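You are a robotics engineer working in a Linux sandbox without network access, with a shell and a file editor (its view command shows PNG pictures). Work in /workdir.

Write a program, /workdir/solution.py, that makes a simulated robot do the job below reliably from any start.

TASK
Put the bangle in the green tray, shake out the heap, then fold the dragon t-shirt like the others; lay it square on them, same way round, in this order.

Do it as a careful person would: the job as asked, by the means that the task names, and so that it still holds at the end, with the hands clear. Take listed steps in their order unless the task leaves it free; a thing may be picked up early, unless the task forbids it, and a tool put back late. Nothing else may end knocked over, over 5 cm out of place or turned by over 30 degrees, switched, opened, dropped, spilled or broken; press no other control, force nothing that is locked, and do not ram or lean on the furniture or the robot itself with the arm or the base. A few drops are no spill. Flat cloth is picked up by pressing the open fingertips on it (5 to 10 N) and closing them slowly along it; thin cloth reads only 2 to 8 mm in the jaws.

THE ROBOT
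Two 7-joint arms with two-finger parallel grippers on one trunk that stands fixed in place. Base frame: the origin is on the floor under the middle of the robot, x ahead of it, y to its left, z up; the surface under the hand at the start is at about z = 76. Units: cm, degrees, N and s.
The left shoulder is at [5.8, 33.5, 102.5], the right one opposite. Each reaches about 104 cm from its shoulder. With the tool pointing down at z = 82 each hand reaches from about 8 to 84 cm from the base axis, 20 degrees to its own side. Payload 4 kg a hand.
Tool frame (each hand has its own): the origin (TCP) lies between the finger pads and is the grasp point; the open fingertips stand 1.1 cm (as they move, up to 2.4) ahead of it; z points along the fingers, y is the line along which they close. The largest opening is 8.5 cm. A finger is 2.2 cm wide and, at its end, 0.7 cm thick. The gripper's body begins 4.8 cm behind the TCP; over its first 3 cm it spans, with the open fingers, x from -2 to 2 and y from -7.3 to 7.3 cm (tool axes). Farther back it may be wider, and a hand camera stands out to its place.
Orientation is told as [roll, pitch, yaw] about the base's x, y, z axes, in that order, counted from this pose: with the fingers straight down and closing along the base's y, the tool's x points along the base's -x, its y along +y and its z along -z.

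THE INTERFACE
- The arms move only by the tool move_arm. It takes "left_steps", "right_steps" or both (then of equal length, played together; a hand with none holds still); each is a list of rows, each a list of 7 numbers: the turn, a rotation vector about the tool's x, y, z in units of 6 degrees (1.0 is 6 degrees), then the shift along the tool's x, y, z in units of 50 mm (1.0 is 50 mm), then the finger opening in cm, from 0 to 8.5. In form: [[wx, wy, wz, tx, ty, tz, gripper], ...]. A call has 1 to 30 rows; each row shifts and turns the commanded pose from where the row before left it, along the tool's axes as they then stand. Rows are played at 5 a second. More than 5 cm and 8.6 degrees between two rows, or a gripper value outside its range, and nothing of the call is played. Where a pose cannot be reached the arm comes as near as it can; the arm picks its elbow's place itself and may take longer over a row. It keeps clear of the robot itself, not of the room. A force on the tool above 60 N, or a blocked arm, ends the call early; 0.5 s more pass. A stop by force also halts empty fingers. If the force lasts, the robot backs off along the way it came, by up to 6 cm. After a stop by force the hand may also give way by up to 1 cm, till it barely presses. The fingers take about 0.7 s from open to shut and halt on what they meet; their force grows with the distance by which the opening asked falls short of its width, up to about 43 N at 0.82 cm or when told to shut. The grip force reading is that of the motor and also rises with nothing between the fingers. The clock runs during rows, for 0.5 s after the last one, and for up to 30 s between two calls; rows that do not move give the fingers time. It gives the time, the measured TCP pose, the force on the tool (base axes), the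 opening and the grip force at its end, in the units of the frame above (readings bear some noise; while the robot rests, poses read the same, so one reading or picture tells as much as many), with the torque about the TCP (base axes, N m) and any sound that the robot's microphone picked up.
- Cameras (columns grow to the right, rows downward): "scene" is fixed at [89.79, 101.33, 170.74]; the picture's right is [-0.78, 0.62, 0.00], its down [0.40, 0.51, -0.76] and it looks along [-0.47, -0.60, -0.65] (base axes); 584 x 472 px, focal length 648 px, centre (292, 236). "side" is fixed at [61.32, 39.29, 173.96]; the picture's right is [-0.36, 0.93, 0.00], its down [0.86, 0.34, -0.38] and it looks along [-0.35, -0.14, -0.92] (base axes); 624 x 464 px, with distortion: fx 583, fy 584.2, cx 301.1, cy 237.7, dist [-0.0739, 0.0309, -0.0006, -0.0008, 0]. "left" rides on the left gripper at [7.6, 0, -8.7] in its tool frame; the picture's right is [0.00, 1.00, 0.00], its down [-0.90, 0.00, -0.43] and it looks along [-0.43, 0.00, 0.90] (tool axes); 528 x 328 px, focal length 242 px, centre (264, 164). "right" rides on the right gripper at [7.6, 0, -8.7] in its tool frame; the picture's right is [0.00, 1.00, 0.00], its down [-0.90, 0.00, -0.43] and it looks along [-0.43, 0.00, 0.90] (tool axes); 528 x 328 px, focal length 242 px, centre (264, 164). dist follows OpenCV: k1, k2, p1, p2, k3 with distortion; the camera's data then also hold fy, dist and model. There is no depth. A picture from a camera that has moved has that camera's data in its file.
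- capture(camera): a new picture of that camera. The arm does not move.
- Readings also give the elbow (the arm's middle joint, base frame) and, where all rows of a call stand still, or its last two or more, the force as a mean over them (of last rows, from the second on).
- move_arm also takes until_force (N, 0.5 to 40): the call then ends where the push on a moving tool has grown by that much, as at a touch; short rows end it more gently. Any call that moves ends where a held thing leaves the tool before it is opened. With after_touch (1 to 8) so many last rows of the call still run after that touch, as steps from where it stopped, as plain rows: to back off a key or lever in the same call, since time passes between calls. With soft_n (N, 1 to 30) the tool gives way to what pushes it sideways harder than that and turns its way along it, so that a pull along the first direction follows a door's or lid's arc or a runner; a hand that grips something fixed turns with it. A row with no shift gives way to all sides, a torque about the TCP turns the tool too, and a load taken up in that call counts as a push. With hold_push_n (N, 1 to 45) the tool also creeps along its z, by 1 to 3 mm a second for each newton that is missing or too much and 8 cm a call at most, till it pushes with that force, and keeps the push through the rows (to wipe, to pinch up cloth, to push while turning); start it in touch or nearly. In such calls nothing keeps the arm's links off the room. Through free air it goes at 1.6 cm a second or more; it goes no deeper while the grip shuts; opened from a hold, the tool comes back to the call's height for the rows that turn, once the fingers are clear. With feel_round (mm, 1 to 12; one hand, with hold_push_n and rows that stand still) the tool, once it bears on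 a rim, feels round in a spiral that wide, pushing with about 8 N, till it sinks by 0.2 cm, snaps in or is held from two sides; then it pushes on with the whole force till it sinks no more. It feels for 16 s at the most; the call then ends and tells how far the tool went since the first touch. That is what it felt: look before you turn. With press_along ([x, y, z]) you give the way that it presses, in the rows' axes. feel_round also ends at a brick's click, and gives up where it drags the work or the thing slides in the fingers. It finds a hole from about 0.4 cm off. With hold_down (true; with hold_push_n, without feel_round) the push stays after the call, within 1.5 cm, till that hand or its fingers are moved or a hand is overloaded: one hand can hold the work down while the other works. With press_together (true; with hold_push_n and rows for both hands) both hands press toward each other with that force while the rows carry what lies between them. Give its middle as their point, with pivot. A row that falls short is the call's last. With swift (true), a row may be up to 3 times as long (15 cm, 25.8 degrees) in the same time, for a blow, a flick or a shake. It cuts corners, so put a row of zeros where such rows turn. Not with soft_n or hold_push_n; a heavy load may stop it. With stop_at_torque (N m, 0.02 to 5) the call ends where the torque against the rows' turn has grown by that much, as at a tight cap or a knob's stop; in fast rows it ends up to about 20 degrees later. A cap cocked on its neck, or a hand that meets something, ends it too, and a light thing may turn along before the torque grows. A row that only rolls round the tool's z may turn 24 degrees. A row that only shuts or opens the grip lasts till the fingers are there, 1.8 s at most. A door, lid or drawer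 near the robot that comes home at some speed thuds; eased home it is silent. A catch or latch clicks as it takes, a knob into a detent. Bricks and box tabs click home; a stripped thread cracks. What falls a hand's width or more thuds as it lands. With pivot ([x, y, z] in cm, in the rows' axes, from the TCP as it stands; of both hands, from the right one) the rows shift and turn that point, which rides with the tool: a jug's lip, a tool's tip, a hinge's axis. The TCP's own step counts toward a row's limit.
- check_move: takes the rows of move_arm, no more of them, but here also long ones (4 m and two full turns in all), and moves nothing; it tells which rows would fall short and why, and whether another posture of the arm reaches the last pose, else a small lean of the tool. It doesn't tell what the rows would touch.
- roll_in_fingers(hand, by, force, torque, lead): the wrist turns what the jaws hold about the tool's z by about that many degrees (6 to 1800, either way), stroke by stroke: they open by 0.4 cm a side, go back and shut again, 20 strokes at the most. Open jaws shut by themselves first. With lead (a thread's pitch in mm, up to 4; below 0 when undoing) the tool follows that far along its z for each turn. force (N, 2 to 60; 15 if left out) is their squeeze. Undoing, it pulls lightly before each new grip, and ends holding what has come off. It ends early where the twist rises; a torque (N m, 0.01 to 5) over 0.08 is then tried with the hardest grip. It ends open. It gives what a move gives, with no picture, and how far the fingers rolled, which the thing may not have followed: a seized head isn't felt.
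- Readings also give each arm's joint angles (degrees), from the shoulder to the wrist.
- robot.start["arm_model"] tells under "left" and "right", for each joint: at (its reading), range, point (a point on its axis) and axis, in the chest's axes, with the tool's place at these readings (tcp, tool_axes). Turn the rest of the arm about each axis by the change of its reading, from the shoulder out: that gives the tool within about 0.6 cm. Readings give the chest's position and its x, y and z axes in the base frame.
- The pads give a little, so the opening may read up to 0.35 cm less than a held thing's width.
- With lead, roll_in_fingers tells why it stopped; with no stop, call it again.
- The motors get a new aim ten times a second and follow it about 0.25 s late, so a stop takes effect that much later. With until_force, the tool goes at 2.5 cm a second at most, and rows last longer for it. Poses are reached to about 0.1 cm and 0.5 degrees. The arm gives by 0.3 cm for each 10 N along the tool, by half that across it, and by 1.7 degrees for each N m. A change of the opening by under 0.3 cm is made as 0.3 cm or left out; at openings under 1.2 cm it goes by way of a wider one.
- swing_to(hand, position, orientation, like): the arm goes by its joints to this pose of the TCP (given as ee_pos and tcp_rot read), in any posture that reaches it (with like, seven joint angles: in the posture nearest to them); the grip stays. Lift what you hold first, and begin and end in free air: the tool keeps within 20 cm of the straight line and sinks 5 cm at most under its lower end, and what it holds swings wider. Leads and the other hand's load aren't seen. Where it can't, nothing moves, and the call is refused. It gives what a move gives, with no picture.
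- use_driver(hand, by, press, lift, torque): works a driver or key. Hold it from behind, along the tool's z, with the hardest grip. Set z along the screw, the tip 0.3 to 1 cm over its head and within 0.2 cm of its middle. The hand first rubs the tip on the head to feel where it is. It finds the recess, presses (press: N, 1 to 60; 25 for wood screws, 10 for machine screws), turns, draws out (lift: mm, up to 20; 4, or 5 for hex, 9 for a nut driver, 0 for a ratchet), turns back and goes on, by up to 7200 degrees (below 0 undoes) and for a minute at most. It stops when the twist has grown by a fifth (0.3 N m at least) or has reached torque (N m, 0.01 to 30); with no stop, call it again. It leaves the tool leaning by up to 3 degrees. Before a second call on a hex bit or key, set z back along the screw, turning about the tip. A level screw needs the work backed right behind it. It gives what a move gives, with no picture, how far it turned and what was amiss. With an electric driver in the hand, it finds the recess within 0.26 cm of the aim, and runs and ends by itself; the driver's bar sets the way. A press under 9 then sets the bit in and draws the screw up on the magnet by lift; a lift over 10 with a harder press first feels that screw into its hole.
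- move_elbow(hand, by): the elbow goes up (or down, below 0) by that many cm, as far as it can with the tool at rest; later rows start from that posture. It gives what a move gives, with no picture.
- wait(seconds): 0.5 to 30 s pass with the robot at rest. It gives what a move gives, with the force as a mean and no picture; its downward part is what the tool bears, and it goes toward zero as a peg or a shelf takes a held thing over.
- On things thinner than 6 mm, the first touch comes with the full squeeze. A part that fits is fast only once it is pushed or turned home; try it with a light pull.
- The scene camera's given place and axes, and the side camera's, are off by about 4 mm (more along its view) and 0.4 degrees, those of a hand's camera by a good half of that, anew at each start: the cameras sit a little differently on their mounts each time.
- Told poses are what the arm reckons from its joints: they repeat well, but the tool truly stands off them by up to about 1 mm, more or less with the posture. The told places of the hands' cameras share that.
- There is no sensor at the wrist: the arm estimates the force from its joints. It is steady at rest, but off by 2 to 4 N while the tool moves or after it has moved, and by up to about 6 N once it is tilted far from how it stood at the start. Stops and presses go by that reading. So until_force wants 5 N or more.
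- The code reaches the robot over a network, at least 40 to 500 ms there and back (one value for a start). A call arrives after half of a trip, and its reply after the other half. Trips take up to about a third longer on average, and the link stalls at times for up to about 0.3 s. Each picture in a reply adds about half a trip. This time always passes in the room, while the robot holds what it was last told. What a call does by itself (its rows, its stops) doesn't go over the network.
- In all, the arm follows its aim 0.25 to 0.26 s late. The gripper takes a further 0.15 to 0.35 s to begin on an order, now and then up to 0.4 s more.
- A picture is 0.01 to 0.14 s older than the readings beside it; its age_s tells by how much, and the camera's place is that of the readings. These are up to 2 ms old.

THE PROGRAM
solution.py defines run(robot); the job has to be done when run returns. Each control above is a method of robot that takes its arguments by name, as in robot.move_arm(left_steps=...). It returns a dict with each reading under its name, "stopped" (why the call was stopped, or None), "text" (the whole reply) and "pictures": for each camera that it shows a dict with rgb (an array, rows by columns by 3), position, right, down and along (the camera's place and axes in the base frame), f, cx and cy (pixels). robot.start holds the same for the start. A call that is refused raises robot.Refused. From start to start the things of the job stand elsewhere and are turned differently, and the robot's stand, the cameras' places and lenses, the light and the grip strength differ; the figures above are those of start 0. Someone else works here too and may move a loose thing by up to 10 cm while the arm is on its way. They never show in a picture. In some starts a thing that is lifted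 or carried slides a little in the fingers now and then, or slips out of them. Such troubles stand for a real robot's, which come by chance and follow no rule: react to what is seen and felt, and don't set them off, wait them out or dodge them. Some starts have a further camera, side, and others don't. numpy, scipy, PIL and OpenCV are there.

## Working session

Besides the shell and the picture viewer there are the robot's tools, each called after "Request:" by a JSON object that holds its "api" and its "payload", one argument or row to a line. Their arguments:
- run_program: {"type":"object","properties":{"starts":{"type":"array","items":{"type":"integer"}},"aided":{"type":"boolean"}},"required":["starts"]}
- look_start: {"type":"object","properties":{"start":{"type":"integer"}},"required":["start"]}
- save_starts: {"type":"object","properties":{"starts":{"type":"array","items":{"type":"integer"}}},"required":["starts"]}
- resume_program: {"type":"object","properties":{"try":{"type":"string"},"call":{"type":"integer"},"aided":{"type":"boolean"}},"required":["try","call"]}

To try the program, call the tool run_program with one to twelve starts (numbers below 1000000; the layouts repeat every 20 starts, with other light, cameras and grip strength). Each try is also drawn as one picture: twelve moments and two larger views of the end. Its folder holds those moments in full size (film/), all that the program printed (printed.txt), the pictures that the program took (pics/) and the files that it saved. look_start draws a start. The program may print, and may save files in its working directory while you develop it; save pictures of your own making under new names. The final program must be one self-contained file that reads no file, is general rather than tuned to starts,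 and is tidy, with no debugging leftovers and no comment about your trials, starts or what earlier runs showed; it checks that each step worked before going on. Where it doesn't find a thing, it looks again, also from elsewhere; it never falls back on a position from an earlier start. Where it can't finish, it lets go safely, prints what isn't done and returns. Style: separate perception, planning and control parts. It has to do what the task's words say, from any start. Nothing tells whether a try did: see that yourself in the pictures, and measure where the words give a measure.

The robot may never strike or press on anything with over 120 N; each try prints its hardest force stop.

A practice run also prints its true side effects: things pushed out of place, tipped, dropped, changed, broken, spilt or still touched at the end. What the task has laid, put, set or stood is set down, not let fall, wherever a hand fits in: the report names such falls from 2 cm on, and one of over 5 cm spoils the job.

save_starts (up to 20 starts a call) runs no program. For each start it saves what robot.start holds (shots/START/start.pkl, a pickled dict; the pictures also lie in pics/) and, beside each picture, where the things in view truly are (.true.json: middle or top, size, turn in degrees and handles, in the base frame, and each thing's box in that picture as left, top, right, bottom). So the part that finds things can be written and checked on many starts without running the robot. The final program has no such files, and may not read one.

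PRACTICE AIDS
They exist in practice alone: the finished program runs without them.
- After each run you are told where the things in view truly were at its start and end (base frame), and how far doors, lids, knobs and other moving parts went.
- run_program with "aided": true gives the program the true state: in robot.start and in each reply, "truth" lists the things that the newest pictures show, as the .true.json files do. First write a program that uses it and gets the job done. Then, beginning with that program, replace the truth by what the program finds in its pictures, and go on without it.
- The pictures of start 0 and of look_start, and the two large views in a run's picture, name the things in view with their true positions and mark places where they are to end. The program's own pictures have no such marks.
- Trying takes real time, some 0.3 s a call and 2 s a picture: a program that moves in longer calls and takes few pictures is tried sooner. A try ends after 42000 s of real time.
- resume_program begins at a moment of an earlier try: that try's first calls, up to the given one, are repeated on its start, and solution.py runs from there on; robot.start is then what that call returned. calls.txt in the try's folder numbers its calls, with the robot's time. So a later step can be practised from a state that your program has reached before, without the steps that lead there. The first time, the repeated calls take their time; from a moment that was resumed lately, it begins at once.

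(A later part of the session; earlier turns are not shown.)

```bash
cd /workdir && cat src/p3_control.py
```

```text
# ------------------------------------------------------------------- control

READING_ZERO = Rotation.from_matrix(np.diag([-1.0, 1.0, -1.0]))
WIDE_OPEN, EMPTY_GAP = 8.5, 0.08
BRAKING = 35.0


class Mishap(Exception):
    """A move or a grip failed in a way that a new try may mend."""


class Arms:
    """Moves the hands by poses of their fingertips."""

    def __init__(self, robot):
        self.robot, self.reading, self.floor = robot, robot.start, None
        self.opening = {hand: min(self.gap(hand), WIDE_OPEN) for hand in HANDS}

    def gap(self, hand):
        return self.reading[f"{hand}_finger_gap"]

    def push(self, hand):
        return self.reading[f"{hand}_force"][2]

    def holds(self, hand):
        return self.opening[hand] == 0 and self.gap(hand) > EMPTY_GAP

    def rotation(self, hand):
        return Rotation.from_euler("xyz", self.reading[f"{hand}_tcp_rot"], degrees=True) * READING_ZERO

    def pose(self, hand):
        fingers = self.rotation(hand).apply([0, 0, 1])
        lean = np.degrees(np.arccos(np.clip(-fingers[2], -1, 1))) * unit(bearing(fingers))
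        yaw = bearing((FINGERS_DOWN * attitude(0, lean).inv() * self.rotation(hand)).apply([1, 0, 0]))
        point = self.reading[f"{hand}_ee_pos"] + TCP_TO_TIP * fingers
        radial = bearing(outward(hand, point))
        return Pose(point, radial + wrap(yaw - radial), lean)

    def picture(self, hand):
        return self.robot.capture(camera=hand)["pictures"][hand]

    def swing(self, hand, pose):
        """Goes to a pose by the joints, into the posture with the elbow up."""
        rotation = attitude(pose.yaw, within_reach(hand, pose.point, pose.lean))
        radial, sign = float(bearing(outward(hand, pose.point))), 1 if hand == "right" else -1
        self.reading = self.robot.swing_to(
            hand=hand, position=(pose.point - rotation.apply([0, 0, TCP_TO_TIP])).tolist(),
            orientation=(rotation * READING_ZERO).as_euler("xyz", degrees=True).tolist(),
            like=[sign * radial, 15, 0, 40, 0, 100, sign * (pose.yaw - radial)])

    def elbow_aside(self, hand):
        """By how many degrees an elbow has wandered to the side."""
        return abs(self.reading[f"{hand}_joint angles"][2])

    def raise_elbow(self, hand):
        with suppress(self.robot.Refused):
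            self.reading = self.robot.move_elbow(hand=hand, by=15)

    def play(self, steps, **options):
        """Plays (fingertip point, rotation, opening) steps, one a row, going on after rows that fall a little short."""
        stride, first = 2.97 if options.get("swift") else 0.99, 0
        count = len(next(iter(steps.values())))
        while first < count:
            rows = {f"{hand}_steps": self.rows(hand, path[first:first + 30], stride) for hand, path in steps.items()}
            self.reading = self.robot.move_arm(**rows, **options)
            short = re.search(r"as far as the arm can: rows? (\d+)", self.reading["text"])
            first = min(count, first + (max(1, int(short[1])) if short else 30))
            self.opening.update({hand: path[first - 1][2] for hand, path in steps.items()})
            if self.reading["stopped"]:
                if "until_force" in options:
                    return
                raise Mishap(self.reading["stopped"])
            if any(norm(self.pose(hand).point - path[first - 1][0]) > 4 for hand, path in steps.items()):
                raise Mishap("a hand fell short")

    def rows(self, hand, path, stride):
        point, rotation, rows = np.array(self.reading[f"{hand}_ee_pos"]), self.rotation(hand), []
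        for tip, aim, opening in path:
            turn = (rotation.inv() * aim).as_rotvec(degrees=True)
            shift = rotation.inv().apply(tip - aim.apply([0, 0, TCP_TO_TIP]) - point)
            turn, shift = turn / max(1, norm(turn) / (8.6 * stride)), shift / max(1, norm(shift) / (5 * stride))
            rows.append([*(turn / 6).tolist(), *(shift / 5).tolist(), float(opening)])
            point, rotation = point + rotation.apply(shift), rotation * Rotation.from_rotvec(turn, degrees=True)
        return rows

    def above_floor(self, points, rotations, opening):
        if self.floor is None:
            return points
        gripper = points[..., None, :] + sag(rotations, opening)
        lacking = (lookup(self.floor, gripper) + 0.5 - gripper[..., 2]).max(-1)
        return points + np.multiply.outer(np.maximum(lacking, 0), [0, 0, 1])

    def move(self, routes, opening=None, speed=23.0, **options):
        """Takes hands through equally many poses each, at so many cm a second, and brakes gently."""
        legs = len(next(iter(routes.values())))
        traces = {hand: trace(hand, [self.pose(hand), *routes.get(hand, [self.pose(hand)] * legs)]) for hand in HANDS}
        keep_apart(traces)
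        paths, time = {}, 1e-6
        for hand in routes:
            points, yaws, leans = traces[hand]
            rotations = attitude(yaws, leans)
            points = self.above_floor(points, rotations, self.opening[hand] if opening is None else opening)
            turns = np.degrees((rotations[:-1].inv() * rotations[1:]).magnitude())
            time = np.maximum(time, np.maximum(norm(np.diff(points, axis=0)) / speed, turns / max(40, 1.7 * speed)))
            paths[hand] = points, rotations
        time = np.r_[0, np.cumsum(time)]
        ramp = speed / BRAKING
        lasts = time[-1] + ramp / 2 if time[-1] > ramp / 2 else np.sqrt(2 * ramp * time[-1])
        to_go = np.linspace(lasts, 0, int(np.ceil(5 * lasts)) + 1)[1:]
        beats = time[-1] - np.where(to_go > ramp, to_go - ramp / 2, to_go ** 2 / (2 * ramp))
        self.play({hand: [(np.array([np.interp(beat, time, column) for column in points.T]), rotation,
                           self.opening[hand] if opening is None else opening)
                          for beat, rotation in zip(beats, Slerp(time, rotations)(beats))]
                   for hand, (points, rotations) in paths.items()}, **({"swift": True} if speed > 24 else {}), **options)

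    def set_fingers(self, hands, opening):
        self.play({hand: [(self.pose(hand).point, self.rotation(hand), opening)] for hand in hands})

    def touching(self, hand, point, opening, lift):
        """The step that has the lowest corner of the fingers that far over a point."""
        rotation = self.rotation(hand)
        return point + [0, 0, lift - sag(rotation, opening)[:4, 2].min()], rotation, opening

    def pinch(self, grips, opening=4.5, thickness=0.1):
        """Presses the open fingertips on the cloth and shuts them along it."""
        self.move({hand: [grip.moved(up=14), grip.moved(up=7)] for hand, grip in grips.items()}, opening, speed=40)
        for _ in range(2):
            free = {hand: self.push(hand) for hand in grips}
            self.play({hand: [self.touching(hand, grip.point, opening, thickness + lift) for lift in (4, 1.5, 0.4, -0.2)]
                       for hand, grip in grips.items()})
            lifts = {hand: thickness - 0.2 + np.clip(0.03 * (self.push(hand) - free[hand] - 8), -0.3, 1.5) for hand in grips}
            self.play({hand: [self.touching(hand, grip.point, share * opening, lifts[hand]) for share in (1, 0.75, 0.5, 0.27, 0)]
                       for hand, grip in grips.items()})
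            grips = {hand: grip for hand, grip in grips.items() if not self.holds(hand)}
            if not grips:
                return
            opening, thickness = opening + 2, thickness - 0.2
            self.move({hand: [grip.moved(up=4)] for hand, grip in grips.items()})
            self.set_fingers(grips, opening)
        raise Mishap("the fingers came up empty")

    def check_hold(self, hands):
        if not all(self.holds(hand) for hand in hands):
            raise Mishap("the cloth slipped out")

    def stretch(self, most):
        """Moves the hands apart till the cloth between them pulls, or to a greatest span; gives the span."""
        between = self.pose("left").point - self.pose("right").point
        apart = unit(bearing(between)) * max(most - norm(between), 1) / 2
        self.move({"left": [self.pose("left").moved(apart)], "right": [self.pose("right").moved(-apart)]}, speed=2.5, until_force=5.5)
        self.check_hold(HANDS)
        return norm(self.pose("left").point - self.pose("right").point)

    def shake(self, hands, heading, angle):
        """Flicks the hands from their wrists, three times."""
        steps = {}
        for hand in hands:
            tip, rotation = self.pose(hand).point, self.rotation(hand)
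            flicked = Rotation.from_rotvec([*(angle * unit(heading - 90)), 0], degrees=True) * rotation
            out = tip + flicked.apply([0, 0, WRIST_TO_TIP]) - rotation.apply([0, 0, WRIST_TO_TIP])
            steps[hand] = 3 * (2 * [(out, flicked, 0)] + 2 * [(tip, rotation, 0)])
        self.play(steps, swift=True)
        self.check_hold(hands)

    def release(self, hands, stroke=np.zeros(2), opening=3.5):
        """Opens the fingers, strokes the pinched edge down with them if asked, and lifts them off."""
        shares = ((0, 0), (0.25, 0), (0.5, 0), (0.75, 0), (1, 0.3), (1, 2.5), (1, 6)) if stroke.any() else ((0, 0), (0, 2.5), (0, 6))
        steps = {}
        for hand in hands:
            pose = self.pose(hand)
            tips = pose.point + [[*(share * stroke), up] for share, up in shares]
            rotations = attitude(np.full(len(tips), pose.yaw), within_reach(hand, tips, pose.lean))
            steps[hand] = [(tip, rotation, opening) for tip, rotation in zip(self.above_floor(tips, rotations, opening), rotations)]
        self.play(steps)
```

```bash
cd /workdir && cat src/p4_job.py; cat dev/hooks.py; cat dev/build.sh
```

```text
# ------------------------------------------------------------------- the job

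LOOKOUT = {"left": viewpoint(60, 36, 148), "right": viewpoint(56, -7, 145)}
RIGHT_ASIDE = over((60, -46), 34, 0)


class Job:
    def __init__(self, robot):
        self.arms = Arms(robot)
        self.tray = self.table = self.room = self.pile = None

    def look_from(self, pose):
        """A picture of the right hand's camera, taken with the left arm at its lookout."""
        poses = {"left": LOOKOUT["left"], "right": pose}
        with suppress(Mishap):
            self.uncross()
            self.arms.move({hand: [poses[hand]] for hand in HANDS}, WIDE_OPEN, speed=50)
        for hand in HANDS:
            if norm(self.arms.pose(hand).point - poses[hand].point) > 2:
                self.arms.swing(hand, poses[hand])
            elif poses[hand] is LOOKOUT[hand] and self.arms.elbow_aside(hand) > 28:
                with suppress(self.arms.robot.Refused):
                    self.arms.swing(hand, poses[hand])
            if self.arms.elbow_aside(hand) > 45:
                self.arms.raise_elbow(hand)
        return self.arms.picture("right")

    def uncross(self):
        left, right = (self.arms.pose(hand).point for hand in HANDS)
        if left[1] - right[1] < 20:
            self.arms.move({"left": [over((max(left[0], 40), max(left[1] + 15, 15)), 22)],
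                            "right": [over((max(right[0], 58), min(right[1], -5)), 30)]}, speed=50)

    def look(self):
        right = self.look_from(LOOKOUT["right"])
        return [self.arms.picture("left"), right]

    def see_shirt(self):
        return self.table.shirt(self.look())

    def search(self, finder, name, near=None):
        """Looks for a small thing from close by, if its place is roughly known, then from farther off."""
        views = [] if near is None else [Pose(np.array([*near, TABLE + height]), 0) for height in (12, 32)]
        for pose in views + [viewpoint(x, y, 140) for x, y in ((32, 42), (50, 30), (26, 60))]:
            self.arms.move({"left": [pose]}, WIDE_OPEN, speed=40)
            found = finder(self.arms.picture("left"))
            if found is not None:
                return found
        raise GiveUp(f"the {name} is not to be seen")

    def put_bangle_away(self):
        for hand in ("right", "left"):
            self.arms.swing(hand, LOOKOUT[hand])
        tray = self.search(find_tray, "tray")
        bangle = self.search(find_bangle, "bangle")
        for _ in range(7):
            bangle = self.search(find_bangle, "bangle", bangle)
            if norm(bangle - tray.mean(0)) < 2.3:
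                self.tray = tray
                return
            try:
                self.carry_bangle(bangle, tray)
            except Mishap:
                self.arms.release(["left"], opening=2)
            self.arms.move({"left": [self.arms.pose("left").moved(up=8)]})
            tray = self.search(find_tray, "tray")
            bangle = self.search(find_bangle, "bangle")
        raise GiveUp("the bangle would not go into the tray")

    def carry_bangle(self, bangle, tray):
        """Takes the bangle by its wall and sets it down in the middle of the tray."""
        arms = self.arms
        wall, yaw = bangle_grip(bangle, tray)
        arms.move({"left": [over(wall, 5, yaw)]}, 3.6, speed=40)
        arms.move({"left": [over(wall, 0.4)]}, until_force=8)
        if arms.pose("left").point[2] > TABLE + 1.2:
            raise Mishap("the fingers met something")
        arms.set_fingers(["left"], 0)
        arms.move({"left": [over(wall, 4.2)]}, speed=10)
        for _ in range(6):
            picture, tip = arms.picture("left"), arms.pose("left").point
            bangle, tray = find_held_bangle(picture, tip), follow_tray(picture, tray)
            if bangle is None or not arms.holds("left"):
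                break
            if norm(tray.mean(0) - bangle) < 1:
                arms.move({"left": [over(tip[:2] + tray.mean(0) - bangle, 1.0)]}, until_force=6)
                if arms.pose("left").point[2] < TABLE + 2.2:
                    arms.release(["left"], opening=1.8)
                    return
                arms.move({"left": [over(tip[:2], 4.2)]})
            else:
                arms.move({"left": [over(tip[:2] + tray.mean(0) - bangle, 4.2)]}, speed=15)
        arms.move({"left": [over(wall, 4.2)]})
        arms.move({"left": [over(wall, 0.4)]}, until_force=6)
        raise Mishap("the bangle could not be set down in the tray")

    def survey(self):
        self.table = Table(self.look())
        self.measure_pile(np.array([self.table.edge + 18, -40]))
        self.table.taken |= grown(filled(self.pile.corners(), self.tray), 1)
        self.room = Room(self.table, self.pile, self.tray)
        self.arms.floor = self.room.floor

    def measure_pile(self, near):
        """Finds the pile and looks at it from straight above; gives that pose and its picture."""
        elsewhere = [near + step for step in ((12, 0), (0, 20), (0, -15))]
        for _ in range(6):
            pose = pile_lookout(near)
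            picture = self.look_from(pose)
            self.pile = find_pile(picture, near)
            if self.pile and np.all(np.abs(self.pile.middle - near) < (2, 12)):
                return pose, picture
            if not self.pile and not elsewhere:
                break
            near = self.pile.middle if self.pile else elsewhere.pop(0)
        raise GiveUp("the pile is not to be seen")

    def take_heap(self, sight):
        """Takes the top of the heap with the left hand, going deeper till the fingers catch cloth."""
        top = sight.inside(GRID[filled(hull(sight.cloth))].mean(0))
        yaw = bearing(top - SHOULDER["left"][:2])
        for height in (8, 4) if area(sight.cloth) < 1300 else ():
            self.arms.move({"left": [over(top, 18, yaw), over(top, height)], "right": [RIGHT_ASIDE] * 2}, WIDE_OPEN, speed=40)
            self.arms.set_fingers(["left"], 0)
            if self.arms.holds("left"):
                return
        if not any(self.take_end(sight, place) for place in sight.tips() + [top]):
            raise GiveUp("the shirt gives no hold")

    def take_end(self, sight, place):
        """Pinches a place at the cloth's rim with the left hand, if that can be done there."""
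        grip = grip_pose("left", place, bearing(GRID[sight.cloth & (norm(GRID - place) < 10)].mean(0) - place))
        if not self.room.admits(grip):
            return False
        self.arms.move({"left": [grip.moved(up=14)], "right": [RIGHT_ASIDE]}, 5, speed=45)
        self.arms.pinch({"left": grip}, 5)
        return True

    def draw_out(self):
        """Lifts what the left hand holds, shakes it and lays it in a line; gives the way the hand went."""
        line, start = self.room.for_line(), self.arms.pose("left").point[:2]
        top, end = line.place((0, -78)), line.place((0, 0))
        self.arms.move({"left": [over(start, 20), over(top, 82, -40)]}, speed=35)
        self.arms.shake(["left"], bearing(top - SHOULDER["left"][:2]), -16)
        self.arms.move({"left": [over(line.place((0, -35)), 35), over(end, 1, -40)]}, speed=30)
        self.arms.release(["left"], opening=5)
        return line.heading

    def hang_up(self, grips, frame, middle, height, span, twist=0):
        """Pinches two places, hangs the shirt between the hands across a frame and shakes it; gives the span."""
        self.arms.pinch(grips)
        between = (grips["left"].point - grips["right"].point)[:2]
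        turn, half = wrap(frame.heading + 90 - bearing(between)), min(span, norm(between)) / 2 - 4
        routes = {}
        for hand, side, more in zip(HANDS, (1, -1), (twist, 0)):
            start, end = grips[hand].point[:2], frame.place(np.add(middle, (side * half, 0)))
            routes[hand] = [over(start + 0.15 * (end - start), 14), over(end, height, min(grips[hand].yaw + turn + more, 150))]
        self.arms.move(routes, speed=32)
        span = self.arms.stretch(span) - 1.5
        self.arms.move({hand: [over(frame.place(np.add(middle, (side * span / 2, 0))), height)] for hand, side in zip(HANDS, (1, -1))})
        self.arms.shake(HANDS, frame.heading, 12)
        return span

    def spread(self, sight, heading):
        """Lays the shirt out by the two ends of its line; gives the way the hands went."""
        ends = sight.end(heading), sight.end(heading + 180)
        grips = grip_pair(ends, (heading, heading))
        if not grips or not all(map(self.room.admits, grips.values())) or norm(ends[0] - ends[1]) < 40:
            raise Mishap("the ends cannot be taken")
        frame = self.room.for_spread(77)
        back = hanging_room(frame, (36, -36), -52)
        span = self.hang_up(grips, frame, (0, back), 56, 78)
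        self.arms.move({hand: [over(frame.place((side * span / 2, ahead)), height) for ahead, height in ((back + 2, 48), (-10, 7), (0, 1))]
                        for hand, side in zip(HANDS, (1, -1))})
        self.arms.release(HANDS, opening=5)
        return frame.heading

    def lay_by_side(self, grips, twist):
        """Hangs the shirt up by one side and draws it out flat, away from the robot."""
        shirt = self.room.for_shirt(self.pile.width)
        frame = Shirt(shirt.place((0, 58)), shirt.heading + 90)
        back = hanging_room(frame, (55, 0), -40)
        span = self.hang_up(grips, frame, (27, back), 65, 58.5, twist)
        routes = {hand: [] for hand in HANDS}
        for left, right, height in ((-36, -31, 58), (-30, -16, 42), (6, 12, 13), (20, 25, 1)):
            left, right = max(left, back + 2), max(right, back + 2)
            routes["left"].append(over(frame.place((np.sqrt(span ** 2 - (right - left) ** 2), left)), height))
            routes["right"].append(over(frame.place((0, right)), height))
        self.arms.move(routes)
        self.arms.release(HANDS)
        return frame.heading

    def put_down(self):
        """Lays whatever the hands still hold on the free table and lets go."""
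        holding = [hand for hand in HANDS if self.arms.holds(hand)]
        with suppress(Mishap):
            if self.room and any(self.arms.pose(hand).point[2] > TABLE + 9 for hand in holding):
                frame = self.room.for_spread(60)
                places = {hand: frame.place((side * 15, -15)) for hand, side in zip(HANDS, (1, -1))}
                self.arms.move({hand: [over(places[hand], self.arms.pose(hand).point[2] - TABLE), over(places[hand], 3)]
                                if hand in holding else [over(SHOULDER[hand][:2] + [40, 0], 40)] * 2 for hand in HANDS})
        with suppress(Mishap):
            self.arms.release(HANDS)

    def open_out(self, heading):
        """Shakes and lays the shirt till it lies open and face down; `heading` is the way it was last drawn, if it was."""
        in_line = False
        for attempt in range(20):
            sight = self.see_shirt()
            shirt = ShirtFit(sight).best() if not in_line and area(sight.cloth) > 1500 else None
            known = shirt is not None and shirt.misfit < 0.16
            if known and ready_to_fold(shirt, sight, self.room, self.pile.width, attempt):
                return shirt, sight
            side = known and side_holds(shirt, sight, self.room)
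            ends = loose_ends(shirt, sight, attempt) if known else []
            ends += [] if heading is None else [sight.end(heading + 180)] + sight.tips()
            try:
                if side:
                    heading = self.lay_by_side(*side)
                elif in_line:
                    heading, in_line = self.spread(sight, heading), False
                elif any(self.take_end(sight, place) for place in ends):
                    heading, in_line = self.draw_out(), True
                else:
                    self.take_heap(sight)
                    heading = self.draw_out()
            except Mishap:
                self.put_down()
                heading, in_line = None, False
        raise GiveUp("the shirt would not lie flat")

    def take(self, grips, thickness):
        """Pinches the shirt for a fold; a failed try is repeated once, from fresh postures."""
        try:
            self.arms.pinch(grips, thickness=thickness)
        except Mishap:
            self.put_down()
            self.look()
            self.arms.pinch(grips, thickness=thickness)

    def fold_side(self, shirt, sight, side, crease):
        plan = crease is not None and side_fold(shirt, sight, self.room, side, crease)
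        if not plan:
            raise Mishap("a side cannot be folded as it lies")
        grips, routes = plan
        self.take(grips, 0.1)
        self.arms.move(routes, speed=18)
        self.arms.check_hold(HANDS)
        self.arms.release(HANDS)
        return self.see_shirt()

    def fold_sides(self, shirt, sight):
        """Turns both sides in; gives the long strip."""
        first = far_crease(shirt, sight, self.pile.width)
        sight = self.fold_side(shirt, sight, 1, first)
        sight = self.fold_side(shirt, sight, -1, near_crease(first, sight, self.pile.width))
        strip = sight.box(shirt.heading)
        if abs(strip.width - self.pile.width) > 6:
            raise Mishap("the strip is not neat")
        return strip, sight

    def corner_grips(self, stack, sight, alongs, inset, yaws):
        """Grips on the two corners at one end of a stack, with the left hand nearer to the robot."""
        near = np.sign(unit(stack.heading)[1]) * (stack.width / 2 - inset)
        grips = grip_pair([sight.inside(stack.place(along, side * near), 1.5) for along, side in zip(alongs, (1, -1))], yaws)
        if not grips:
            raise Mishap("a corner is out of reach")
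        return grips

    def carry(self, grips, ends, heading, way, speed):
        """Takes two held corners by stations, each a shift from their ends along a heading and a height."""
        turn = wrap(bearing(ends[0] - ends[1]) - bearing(grips["left"].point - grips["right"].point))
        self.arms.move({hand: [grips[hand].moved(up=4)] + [over(end + shift * unit(heading), height, grips[hand].yaw + turn)
                                                           for shift, height in way] for hand, end in zip(HANDS, ends)}, speed=speed)
        self.arms.check_hold(HANDS)

    def fold_across(self, strip, sight):
        """Lifts the strip by its shoulders, trails its hem into place and lays the upper part back over it."""
        packet = self.room.for_packet(strip, self.pile)
        grips = self.corner_grips(strip, sight, 2 * [strip.length - COLLAR_INSET[1]], COLLAR_INSET[0], 2 * [strip.heading + 90])
        self.take(grips, 0.3)
        top, hem = packet.length - COLLAR_INSET[1] - COLLAR_UNROLLS, SHIRT_LENGTH - packet.length - 2.7
        half = norm(grips["left"].point - grips["right"].point) / 2
        way = [(hem, 36), (hem, 57), (hem - HEM_TRAILS, 50), (-3, top + 3), (0.5 * top, 0.65 * top), (top, 5), (top, 1.8)]
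        self.carry(grips, [packet.place(0, side * half) for side in (1, -1)], packet.heading, way, 20)
        self.arms.release(HANDS, STROKE * unit(packet.heading))

    def lay_on_pile(self, packet, sight):
        """Draws the packet onto the pile by its folded end."""
        grips = self.corner_grips(packet, sight, (nearest_to_fold(self.pile), FOLD_INSET), CORNER_INSET,
                                  (packet.heading, packet.heading + 90))
        self.take(grips, 0.6)
        short = np.clip(-flaws(packet, sight, self.pile)["length"] / 2, -1, 2)
        ends = [self.pile.place(*packet.locate(grips[hand].point) + (short, 0)) for hand in HANDS]
        way = np.array([(self.pile.length, 9), (8, 6.5), (0, 5), (0, LET_GO)]) + (0, PILE_TOP - TABLE)
        self.carry(grips, ends, self.pile.heading, way, 14)
        self.arms.release(HANDS)

    def stack_up(self):
        """Checks the packet, lays it on the pile and gives it as it lies there."""
        lookout, picture = self.measure_pile(self.pile.middle)
        sight = self.see_shirt()
        backdrop = Backdrop(TopView(picture, PILE_TOP + 1.3), self.table.edge, grown(sight.cloth, 5))
        self.lay_on_pile(sight.box(90), sight)
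        sight = find_on_pile(backdrop, self.look_from(lookout))
        return sight.box(self.pile.heading), sight

    def take_off_pile(self, packet, sight):
        """Takes the packet back by its collar; gives the way it is drawn out."""
        place = sight.inside(packet.place(packet.length - 3, 8), 2)
        grip = grip_pose("left", place, packet.heading, height=PILE_TOP - TABLE)
        self.arms.move({"right": [RIGHT_ASIDE]}, speed=45)
        self.arms.pinch({"left": grip}, thickness=0.3)
        return self.draw_out()

    def fold_shirt(self):
        self.survey()
        heading = None
        for _ in range(4):
            try:
                self.fold_across(*self.fold_sides(*self.open_out(heading)))
                packet, sight = self.stack_up()
                flaws(packet, sight, self.pile)
                heading = self.take_off_pile(packet, sight)
            except Mishap:
                self.put_down()
                heading = None
        raise GiveUp("the folds would not come out neatly")


def run(robot):
    job = Job(robot)
    steps = [("the bangle is not in the tray", job.put_bangle_away), ("the t-shirt is not folded on the pile", job.fold_shirt)]
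    for done, (_, step) in enumerate(steps):
        try:
            step()
        except (GiveUp, Mishap, robot.Refused) as reason:
            job.put_down()
            print(f"Not done ({reason}):", "; ".join(text for text, _ in steps[done:]))
            return


# ======== DEV HOOKS (not part of the final program)
import json as _json, time as _time, sys as _sys, traceback as _tb
CAP = 100 * 60
class _Cut(BaseException): pass
def _L(*a):
    with open('log.txt', 'a') as f: print(*a, file=f)
def _tag():
    f = _sys._getframe(2); names = []
    while f:
        if type(f.f_locals.get('self')).__name__ in ('Job', 'Arms') and f.f_code.co_name not in ('play', 'picture', 'move', 'fold_shirt', 'look', 'look_from', '<genexpr>', 'see_shirt', 'see_stack', '<listcomp>'): names.append(f.f_code.co_name)
        f = f.f_back
    return '.'.join(names[::-1])
class _Robot:
    def __init__(s, r): s.r = r; s.start = r.start; s.Refused = r.Refused; s.t0 = _time.time(); s.n = 0; s.meta = {}; s.t = 0; s.t1 = None; s.last = {}
    def note(s, r, tag, n=''):
        s.n += 1; s.last = r; dt = r['time_s'] - s.t; s.t = r['time_s']
        _L(f"{s.n} [{_time.time()-s.t0:.0f}] t={s.t:.1f} +{dt:.1f} {tag} {n}", *[f"{h[0]}{np.round(r[h+'_ee_pos'],1).tolist()} F{np.round(r[h+'_force']).astype(int).tolist()} g{r[h+'_finger_gap']} q{np.round(r[h+'_joint angles']).astype(int).tolist()}".replace(', ', ',') for h in HANDS], r['stopped'] or '', *[l for l in r['text'].split('\n') if not l.startswith(('left_', 'right_', 'time_s', 'chest')) and 'allow a turn' not in l])
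        return r
    def move_arm(s, **k):
        tag = _tag()
        if tag == 'take_off_pile' and _time.time() - s.t0 > CAP - 600: raise _Cut()
        r = s.note(s.r.move_arm(**k), tag, len(k.get('left_steps') or k.get('right_steps')))
        if tag.endswith(EXTRA):
            for cam in ('scene', 'left', 'right'): s.save(cam, 'x.' + tag)
        return r
    def swing_to(s, **k): return s.note(s.r.swing_to(**k), _tag())
    def move_elbow(s, **k): return s.note(s.r.move_elbow(**k), _tag())
    def wait(s, **k): return s.note(s.r.wait(**k), _tag())
    def __getattr__(s, n): return getattr(s.r, n)
    def save(s, cam, tag):
        r = s.r.capture(camera=cam); s.n += 1
        _L(f"{s.n} cap {cam} {tag}", *[(t['own_corners'], t['lies_open']) for t in r.get('truth', []) if 'dragon' in t['name'] and cam == 'right'])
        p = dict(r['pictures'][cam]); cv2.imwrite(f'c{s.n:03d}_{cam}_{tag}.png', p.pop('rgb')[..., ::-1])
        s.meta[s.n] = dict(cam=cam, tag=tag, pic=p, truth=r.get('truth'), t=s.t)
        _json.dump(s.meta, open('meta.json', 'w'), default=lambda a: a.tolist()); return r
    def capture(s, camera):
        tag = _tag(); r = s.save(camera, tag)
        if tag == 'open_out' and camera == 'left' and _time.time() - s.t0 > CAP: raise _Cut()
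        return r
EXTRA = ('lay_by_side.hang_up.shake', 'carry', 'fold_side', 'fold_side.release', 'fold_across.release', 'lay_on_pile.release')
def _logged(owner, name):
    f = getattr(owner, name) if owner else globals()[name]
    def g(*a, **k):
        r = f(*a, **k)
        with np.printoptions(precision=1, suppress=True, legacy='1.25'): _L('  >', name, ' '.join(str({k: round(float(v), 1) for k, v in r.items()} if name == 'flaws' else r).split())[:400])
        return r
    setattr(owner, name, g) if owner else globals().__setitem__(name, g)
for _o, _n in ((ShirtFit, 'best'), (Room, 'best_frame'), (None, 'side_holds'), (None, 'box_round'), (None, 'flaws'), (None, 'far_crease'), (None, 'near_crease'), (None, 'find_pile'), (None, 'find_bangle'), (None, 'follow_tray')): _logged(_o, _n)
Mishap.__init__ = lambda s, *a: (_L('  ! Mishap', *a), Exception.__init__(s, *a))[1]
_run = run
def run(robot):
    global STROKE
    STROKE = (5.0, 5.0, 0.0)[round(robot.start['left_ee_pos'][1] * 100) % 3]; _L('  # stroke', STROKE)
    try: _run(_Robot(robot))
    except _Cut: print('cut')
    except Exception: _L(_tb.format_exc()); print(_tb.format_exc()[-300:])
#!/bin/sh
cd /workdir; if [ "$1" = final ]; then cat src/p*.py > solution.py; else cat src/p*.py dev/hooks.py $1 > solution.py; fi; python3 -c "import ast;ast.parse(open('solution.py').read())"; wc -l solution.py
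```

```bash
cd /workdir/dev && cat w12.py t_pale.py t_twist.py t_side.py ed.py; cat mock.py
```

```text
"""world of a run: table, looks by tag"""
from gridv import *
import re,glob,pickle,os
np.set_printoptions(precision=1,suppress=True,linewidth=200)
def runs(run,only=()):
    for d in sorted(glob.glob(f'/workdir/runs/{run}_start*'),key=lambda d:int(d.split('start')[1])):
        s=d.split('start')[1]
        if not only or s in only: yield s,d
def table(d,L=None):
    L=L or looks(d); T=S.Table(L[min(L)]); A=list(pics(d).values())
    p=truth(A,'folded orange'); t=truth(A,'green tray')
    if p:
        pile=S.Stack(np.array(p['centre'][:2])-[0,.7],90+S.wrap(p['yaw'],90),36.5,28.3)
        tray=S.Stack(np.array(t['centre'][:2]),t['yaw'],13,13).corners()
        T.taken|=S.grown(S.filled(pile.corners(),tray),1); T.pile,T.tray=pile,tray
    return T
from w12 import *
from t_cross import frames
def cases():
    for run in sys.argv[1:]:
        for s,d in runs(run):
            A=pics(d); t=truth(list(A.values()),'folded orange')
            for n0,F in frames(d):
                p=next(p for n,p in A.items() if n>n0 and p['meta']['cam']=='right'); yield s,p,F,76.8
            for n,p in A.items():
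                if p['meta']['cam']=='right' and p['meta']['tag']=='stack_up' and p['position'][1]<-20: yield s,p,S.Stack(np.array(t['centre'][:2])-[0,1],90+S.wrap(t['yaw'],90),35.7,27.8),81.3
if __name__=='__main__':
  ims=[];lab=[]
  for s,p,F,z in cases():
    v=S.TopView(p,z); q=np.abs(F.locate(S.GRID)-[F.length/2,0]); out=(q-[F.length/2,F.width/2]).max(-1)
    ring=v.seen&(out>4)&(out<12)&(np.abs(v.redness)<.08); ring&=v.light>np.percentile(v.light[ring],70)-.25
    ins=v.seen&(out<-4); ins&=v.colour[...,2]>=np.percentile(v.colour[ins,2],60)
    w,c=np.median(v.colour[ring],0),np.median(v.colour[ins],0); print(s,z,np.exp(w).round()-8,np.exp(c).round()-8,(100*(c-w)).round())
    f1=(v.colour[...,2]-w[2])/(c[2]-w[2]); k=np.array([-1,0,1]); f2=(v.colour-w)@k/((c-w)@k)
    i,j=S.cells(F.middle)[::-1]; cut=lambda a:up(np.pad(a,((80,80),(80,80),(0,0)))[i+5:i+155,j:j+160])
    g=lambda f:np.dstack([np.clip(f*170+50,0,255).astype(np.uint8)*v.seen]*3)
    ims.append(np.hstack([cut((np.exp(v.colour)-8).clip(0,255).astype(np.uint8)[...,::-1]),cut(g(f1)),cut(g(f2))])); lab.append(s)
  mont(ims,4,'/workdir/tmp/m.png',450,lab)
"""t_twist.py RUNS... : one-fold states before a side lay with fit, and the far hem corner after it"""
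from gridv import *
import re,glob
ims=[];lab=[]
for run in sys.argv[1:]:
  for d in sorted(glob.glob(f'/workdir/runs/{run}_start*')):
    log=open(d+'/log.txt').read(); L=looks(d); ns=sorted(L)
    for m in re.finditer(r'> best (Shirt.*)\n(?:  >.*\n)*?  > side_holds \((.*)\n(?:  >.*\n)*(\d+) .*lay_by_side',log):
        n=int(m[3]); before=max(k for k in ns if k<n); after=[k for k in ns if k>n]
        if not after: continue
        from numpy import array
        Shirt,Pose=S.Shirt,S.Pose
        sh=eval(re.sub(r'array\(\[(.*?)\]\)',lambda a:'array([%s])'%a[1],m[1])); g,tw=eval('('+m[2])
        if S.lies_open(sh) or truth(L[before])['lies_open']>0.72: continue
        row=[]
        for k in (before,after[0]):
            t=truth(L[k]); o=t['centre'][:2]; im,to=framed(L[k],o,90,(-34,36),(-40,52),3,grid=False)
            if k==before:
                for h in g.values():
                    a,b=h.point[:2]-3*S.unit(h.yaw),h.point[:2]+3*S.unit(h.yaw)
                    cv2.line(im,*[tuple(map(int,to((o[0]-c[0],c[1]-o[1])))) for c in (a,b)],(255,0,0),2)
            row.append(im)
        ims.append(np.hstack(row)); lab.append(f"{d.split('start')[1]}:{n} tw{tw} yaw{g['left'].yaw:.0f} {'up' if sh.face_up else 'dn'}")
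mont(ims,4,'/workdir/tmp/m.png',ims[0].shape[1],lab)
from w12 import *
for s,d in runs(sys.argv[1],sys.argv[2:]):
    L=looks(d); ns=[n for n in L if L[n][0]['meta']['tag'].endswith('fold_side')]
    if len(ns)<2: continue
    T=table(d,L); ns=[max(n for n in L if n<ns[-2] and 'open_out' in L[n][0]['meta']['tag'])]+ns[-2:]; g=[T.shirt(L[n]) for n in ns]; t=[truth(L[n]) for n in ns]
    sh=S.ShirtFit(g[0]).best(); neck=S.find_neck(g[0].cloth,sh.hem,sh.heading); ax=S.bearing(neck-sh.hem); U=S.unit(ax+90)
    u=lambda p:(np.array(p)[...,:2]-sh.hem)@U
    vs=np.array([5,30,57]); e=lambda m,side:np.interp(-side*vs,*S.skyline(m.cloth,sh.hem,ax+90*side))
    log=open(d+'/log.txt').read(); H=re.findall(r'fold_side(?:.take.pinch 5| \d+) l(\[.*?\]).* r(\[.*?\])',log); H=[[eval(a) for a in h] for h in H]; H=[h for h in H if h[0][2]<90][-4:]
    print(s,'neck',np.array([u(k['neck']) for k in t]),'hem',u(t[0]['own_corners'][:2]),'far',e(g[1],1),e(g[2],1),'near',e(g[2],-1),'holds',u(H).T.ravel())
P0,P1,P2,P3,P4=['/workdir/src/'+n for n in ('p0_head.py','p1_perception.py','p2_planning.py','p3_control.py','p4_job.py')]
def sub(path, old, new, n=1):
    s=open(path).read(); assert s.count(old)>=1,(path,old[:60]); open(path,'w').write(s.replace(old,new) if n==0 else s.replace(old,new,n))
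def between(path, a, b, new):
    s=open(path).read(); i=s.index(a); j=s.index(b,i) if b else len(s); open(path,'w').write(s[:i]+new+s[j:])
"""kinematic dry run: no cloth, catches code errors, unreachable rows and arms that come near each other"""
import sys,os; os.environ['OMP_NUM_THREADS']='1'; sys.path.insert(0,'/workdir/dev')
from ik import ik,K,to_rpy,rpy,Rot,pickle,json,np,HANDS,reach
from view import S,load
def tag():
    f=sys._getframe(2); names=[]
    while f:
        if type(f.f_locals.get('self')).__name__ in ('Job','Arms') and f.f_code.co_name not in ('play','move','fold_shirt'): names.append(f.f_code.co_name)
        f=f.f_back
    return '.'.join(names[::-1])
class Mock:
    class Refused(Exception): pass
    def __init__(s,n):
        s.start=pickle.load(open(f'/workdir/shots/{n}/start.pkl','rb')); s.out=[]
        s.q={h:np.array(s.start[h+'_joint angles']) for h in HANDS}; s.g={h:8.5 for h in HANDS}; s.t=0
    def read(s):
        r=dict(stopped=None,text='',time_s=s.t,pictures={})
        for h in HANDS:
            p,R,P,_=K[h].fk(s.q[h]); r.update({h+'_ee_pos':p.round(2).tolist(),h+'_tcp_rot':to_rpy(R).round(1).tolist(),h+'_force':[0,0,0],h+'_finger_gap':max(s.g[h],.5),h+'_joint angles':s.q[h].round(1).tolist(),h+'_grip_force':0,h+'_elbow':P[3].tolist()})
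        return r
    def pts(s,h):
        p,R,P,_=K[h].fk(s.q[h]); c=[P[0],P[1],P[3],P[5],p-6*R[:,2]]
        return np.vstack([np.linspace(a,b,9) for a,b in zip(c,c[1:])])
    def swing_to(s,hand,position,orientation,like):
        s.q[hand],e,a,_=reach(hand,position,rpy(*orientation),np.array(like,float)); s.t+=8; return s.read()
    def move_arm(s,left_steps=None,right_steps=None,swift=False,**kw):
        rows={h:r for h,r in zip(HANDS,(left_steps,right_steps)) if r}; n=len(next(iter(rows.values()))); assert n<=30
        st={h:list(K[h].fk(s.q[h])[:2]) for h in rows}; worst=(0,); gap=99
        for k in range(n):
            for h in rows:
                r=np.array(rows[h][k]); m=3 if swift else 1; p,R=st[h]
                assert np.linalg.norm(r[:3])*6<=8.6*m and np.linalg.norm(r[3:6])<=m and 0<=r[6]<=8.5,r
                p=p+R@r[3:6]*5; R=R@Rot.from_rotvec(r[:3]*6,degrees=True).as_matrix(); s.g[h]=r[6]; st[h]=[p,R]
                s.q[h],e,a,_=ik(h,p,R,s.q[h],15)
                if e>.5 or a>2: worst=max(worst,(float(round(e+a/4,1)),h[0],k,n,p.round().astype(int).tolist(),s.q[h].round().astype(int).tolist()))
            D=S.norm(s.pts('left')[:,None]-s.pts('right'))
            if D.min()<gap: gap=D.min(); i,j=np.unravel_index(D.argmin(),D.shape); where=f'row {k}/{n} links {i/9:.1f},{j/9:.1f} at {s.pts("left")[i].astype(int).tolist()} q{[s.q[h].astype(int).tolist()[:4] for h in HANDS]}'
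        s.t+=n*.2+.7
        if worst[0]: s.out.append(f'  SHORT {tag()} {worst}')
        if gap<14: s.out.append(f'  NEAR {tag()} {gap:.1f} {where}')
        return s.read()
    def move_elbow(s,hand,by): return s.read()
    def wait(s,seconds): s.t+=seconds; return s.read()
    def capture(s,camera): s.t+=.3; return dict(pictures={camera:s.start['pictures'][camera]},stopped=None,text='')
def world(n):
    r=f'/workdir/runs/00{5+n//10}_start{n}'; P=load(r,'ref'); T=S.Table(P)
    tr={t['name']:t for p in P for t in p['meta']['truth']}
    T.taken&=S.norm(S.GRID-tr['bangle']['centre'][:2])>7; t=tr['bangle tray']; tray=S.Stack(np.array(t['top'][:2]),t['yaw'],12,12).corners()
    T.taken=S.opened(T.taken,1)|S.filled(tray); T.top=(S.GRID[...,0]<104)&(S.GRID[...,0]>T.edge)
    return T,S.find_pile(load(r,'pile')[0],S.GRID[T.heap].mean(0)),np.array(tr['bangle']['centre'][:2]),tray
def sight(*polys):
    m=S.filled(*[p for p in polys if len(p)]); return S.Sight(m,m&False,m|True)
def main(n):
    m=Mock(n); job=S.Job(m); T,pile,b,tray=world(n); A=job.arms
    exec(open('/workdir/dev/mock_steps.py').read(),dict(globals(),**locals()))
    return f'{n} t={m.t:.0f}'+';'.join(m.out)+'\n'
def safe(n):
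    try: return main(n)
    except Exception: import traceback; return f'{n} '+' '.join(traceback.format_exc()[-170:].split())+'\n'
if __name__=='__main__':
    from multiprocessing import Pool
    print(*Pool(os.cpu_count()).map(safe,[int(a) for a in sys.argv[1:]] or range(20)),sep='')
```

```bash
cd /workdir/dev && cat t_cross.py t_strip.py seq.py pilev.py brief.py; nproc; ls ../runs | tail -30
```

```text
from w12 import *
def frames(d):
    log=open(d+'/log.txt').read()
    for m in re.finditer(r'best_frame Shirt\(hem=array\(\[(.*?)\]\), heading=(\d+).*\n(\d+) .*fold_across.take.pinch',log):
        o=np.array(eval(m[1])); hd=int(m[2]); yield int(m[3]),S.Stack(o+18.25*S.unit(hd),hd,36.5,28.3)
if __name__=='__main__':
  for s,d in runs(sys.argv[1],sys.argv[2:]):
    A=pics(d); last=None; tr=[]
    for n,p in A.items():
        t=truth([p],'green tray')
        if t and (last is None or S.norm(np.subtract(t['centre'],last))>.3): last=t['centre']; tr.append((n,last[:2]))
    if len(tr)>1: print(s,'TRAY',tr)
    for n0,F in frames(d):
        get=lambda tag:[truth([p]) for n,p in A.items() if n0<n<n0+45 and p['meta']['tag'].endswith(tag) and truth([p])]
        a,b=get('fold_across.release')[-1],get('lay_on_pile.release')[-1]; loc=lambda q:F.locate(np.array(q))
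        print(s,F.heading,'hem',*loc(a['own_corners'][:2]),'neck',loc(a['neck']),'| pile: neck-hem',np.array(b['neck'])-np.mean(b['own_corners'][:2],0),'top',b['top_z'])
from w12 import *
for s,d in runs(sys.argv[1],sys.argv[2:]):
    L=looks(d); ns=[n for n in L if L[n][0]['meta']['tag'].endswith('fold_side')]
    if len(ns)<2: continue
    T=table(d,L); P=L[ns[-1]]; g=T.shirt(P); t=truth(P); b=g.box(-100)
    far=S.skyline(g.cloth,b.place(0,0),b.heading+90); near=S.skyline(g.cloth,b.place(0,0),b.heading-90)
    vs=np.array([4,12,20,28,36,44,52,60]); f=np.interp(-vs,*far); n=np.interp(vs,*near)
    print(s,'L%.1f'%b.length,'far',f,'near',n,'w',f+n,'neck',b.locate(np.array(t['neck'])))
"""seq.py RUN COLS start:from-to ... : looks cropped round the shirt, +y up, robot at the left"""
import os
from gridv import *
ims=[];lab=[]
K=int(os.environ.get('K',5)); H=int(os.environ.get('H',40))
for s,lo,hi in sel(sys.argv[3:]):
    for n,P in looks(f'/workdir/runs/{sys.argv[1]}_start{s}').items():
        if lo<=n<=hi and truth(P):
            t=truth(P); o=np.round(np.array(t['centre'][:2])/10)*10 if os.environ.get('R') else t['centre'][:2]
            im,to=framed(P,o,90,(-H,H),(-H,H),K,grid=bool(os.environ.get('G')))
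            for c,col in zip(t['own_corners']+[t['neck']],((255,0,0),(0,0,255),(0,140,255),(255,200,0),(255,0,255))): cv2.circle(im,tuple(map(int,to((o[0]-c[0],c[1]-o[1])))),3,col,-1)
            ims.append(im); lab.append(f'{s}:{n} ({o[0]:.0f},{o[1]:.0f})')
mont(ims,int(sys.argv[2]),'/workdir/tmp/m.png',ims[0].shape[1],lab)
"""pilev.py RUN COLS starts : pile looks with the truth box"""
from gridv import *
ims=[];lab=[]
for s,lo,hi in sel(sys.argv[3:]):
    A=pics(f'/workdir/runs/{sys.argv[1]}_start{s}'); t=truth(list(A.values()),'folded orange')
    for n,p in A.items():
        if lo<=n<=hi and p['meta']['cam']=='right' and not p['meta']['tag'].startswith('x.') and p['position'][1]<-20 and p['position'][2]>120 and (lo or 'measure' not in p['meta']['tag']):
            im,to=framed([p],t['centre'][:2],90+S.wrap(t['yaw'],90),(-22,22),(-25,32),9,80.5,False)
            cv2.polylines(im,[to(np.array([(1,1),(1,-1),(-1,-1),(-1,1)])*[14.3,18.6])],True,(255,0,0),1); ims.append(im); lab.append(f'{s}:{n}')
mont(ims,int(sys.argv[2]),'/workdir/tmp/m.png',None,lab)
import sys,re,glob
def brief(d):
    out=[];last=None
    for l in open(d+'/log.txt'):
        l=l.rstrip()
        m=re.match(r'(\d+) \[(\d+)\] t=([\d.]+) \S+ (\S+)',l)
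        if m:
            t=m[4].replace('open_out','').strip('.').split('.')[0]; wall=m[2]
            if t and t!=last: out.append(f'{t}@{m[1]}')
            last=t
        elif '! Mishap' in l: out.append('!'+l.split('Mishap')[1].strip()[:40].replace(' ','_'))
        elif '> best ' in l: out.append('fit(%.3f,%s)'%(float(re.search(r'misfit=(?:np.float\d+\()?([\d.]+)',l)[1]),'up' if 'face_up=True' in l else 'dn'))
        elif l.startswith('  # '): out.append('<'+l[4:]+'>')
    print(d.split('start')[1],f'[{int(wall)//60}min]',*out)
for d in sorted(glob.glob(f'/workdir/runs/{sys.argv[1]}_start*'),key=lambda d:int(d.split('start')[1])):
    if len(sys.argv)<3 or d.split('start')[1] in sys.argv[2:]: brief(d)
2
009_start18
009_start6
010_start1
010_start12
010_start18
010_start6
011_start0
011_start1
011_start12
011_start14
011_start18
011_start19
011_start2
011_start3
011_start5
011_start6
011_start7
011_start8
012_start20
012_start21
012_start22
012_start23
012_start24
012_start27
012_start28
012_start31
012_start32
012_start34
012_start37
012_start38
```

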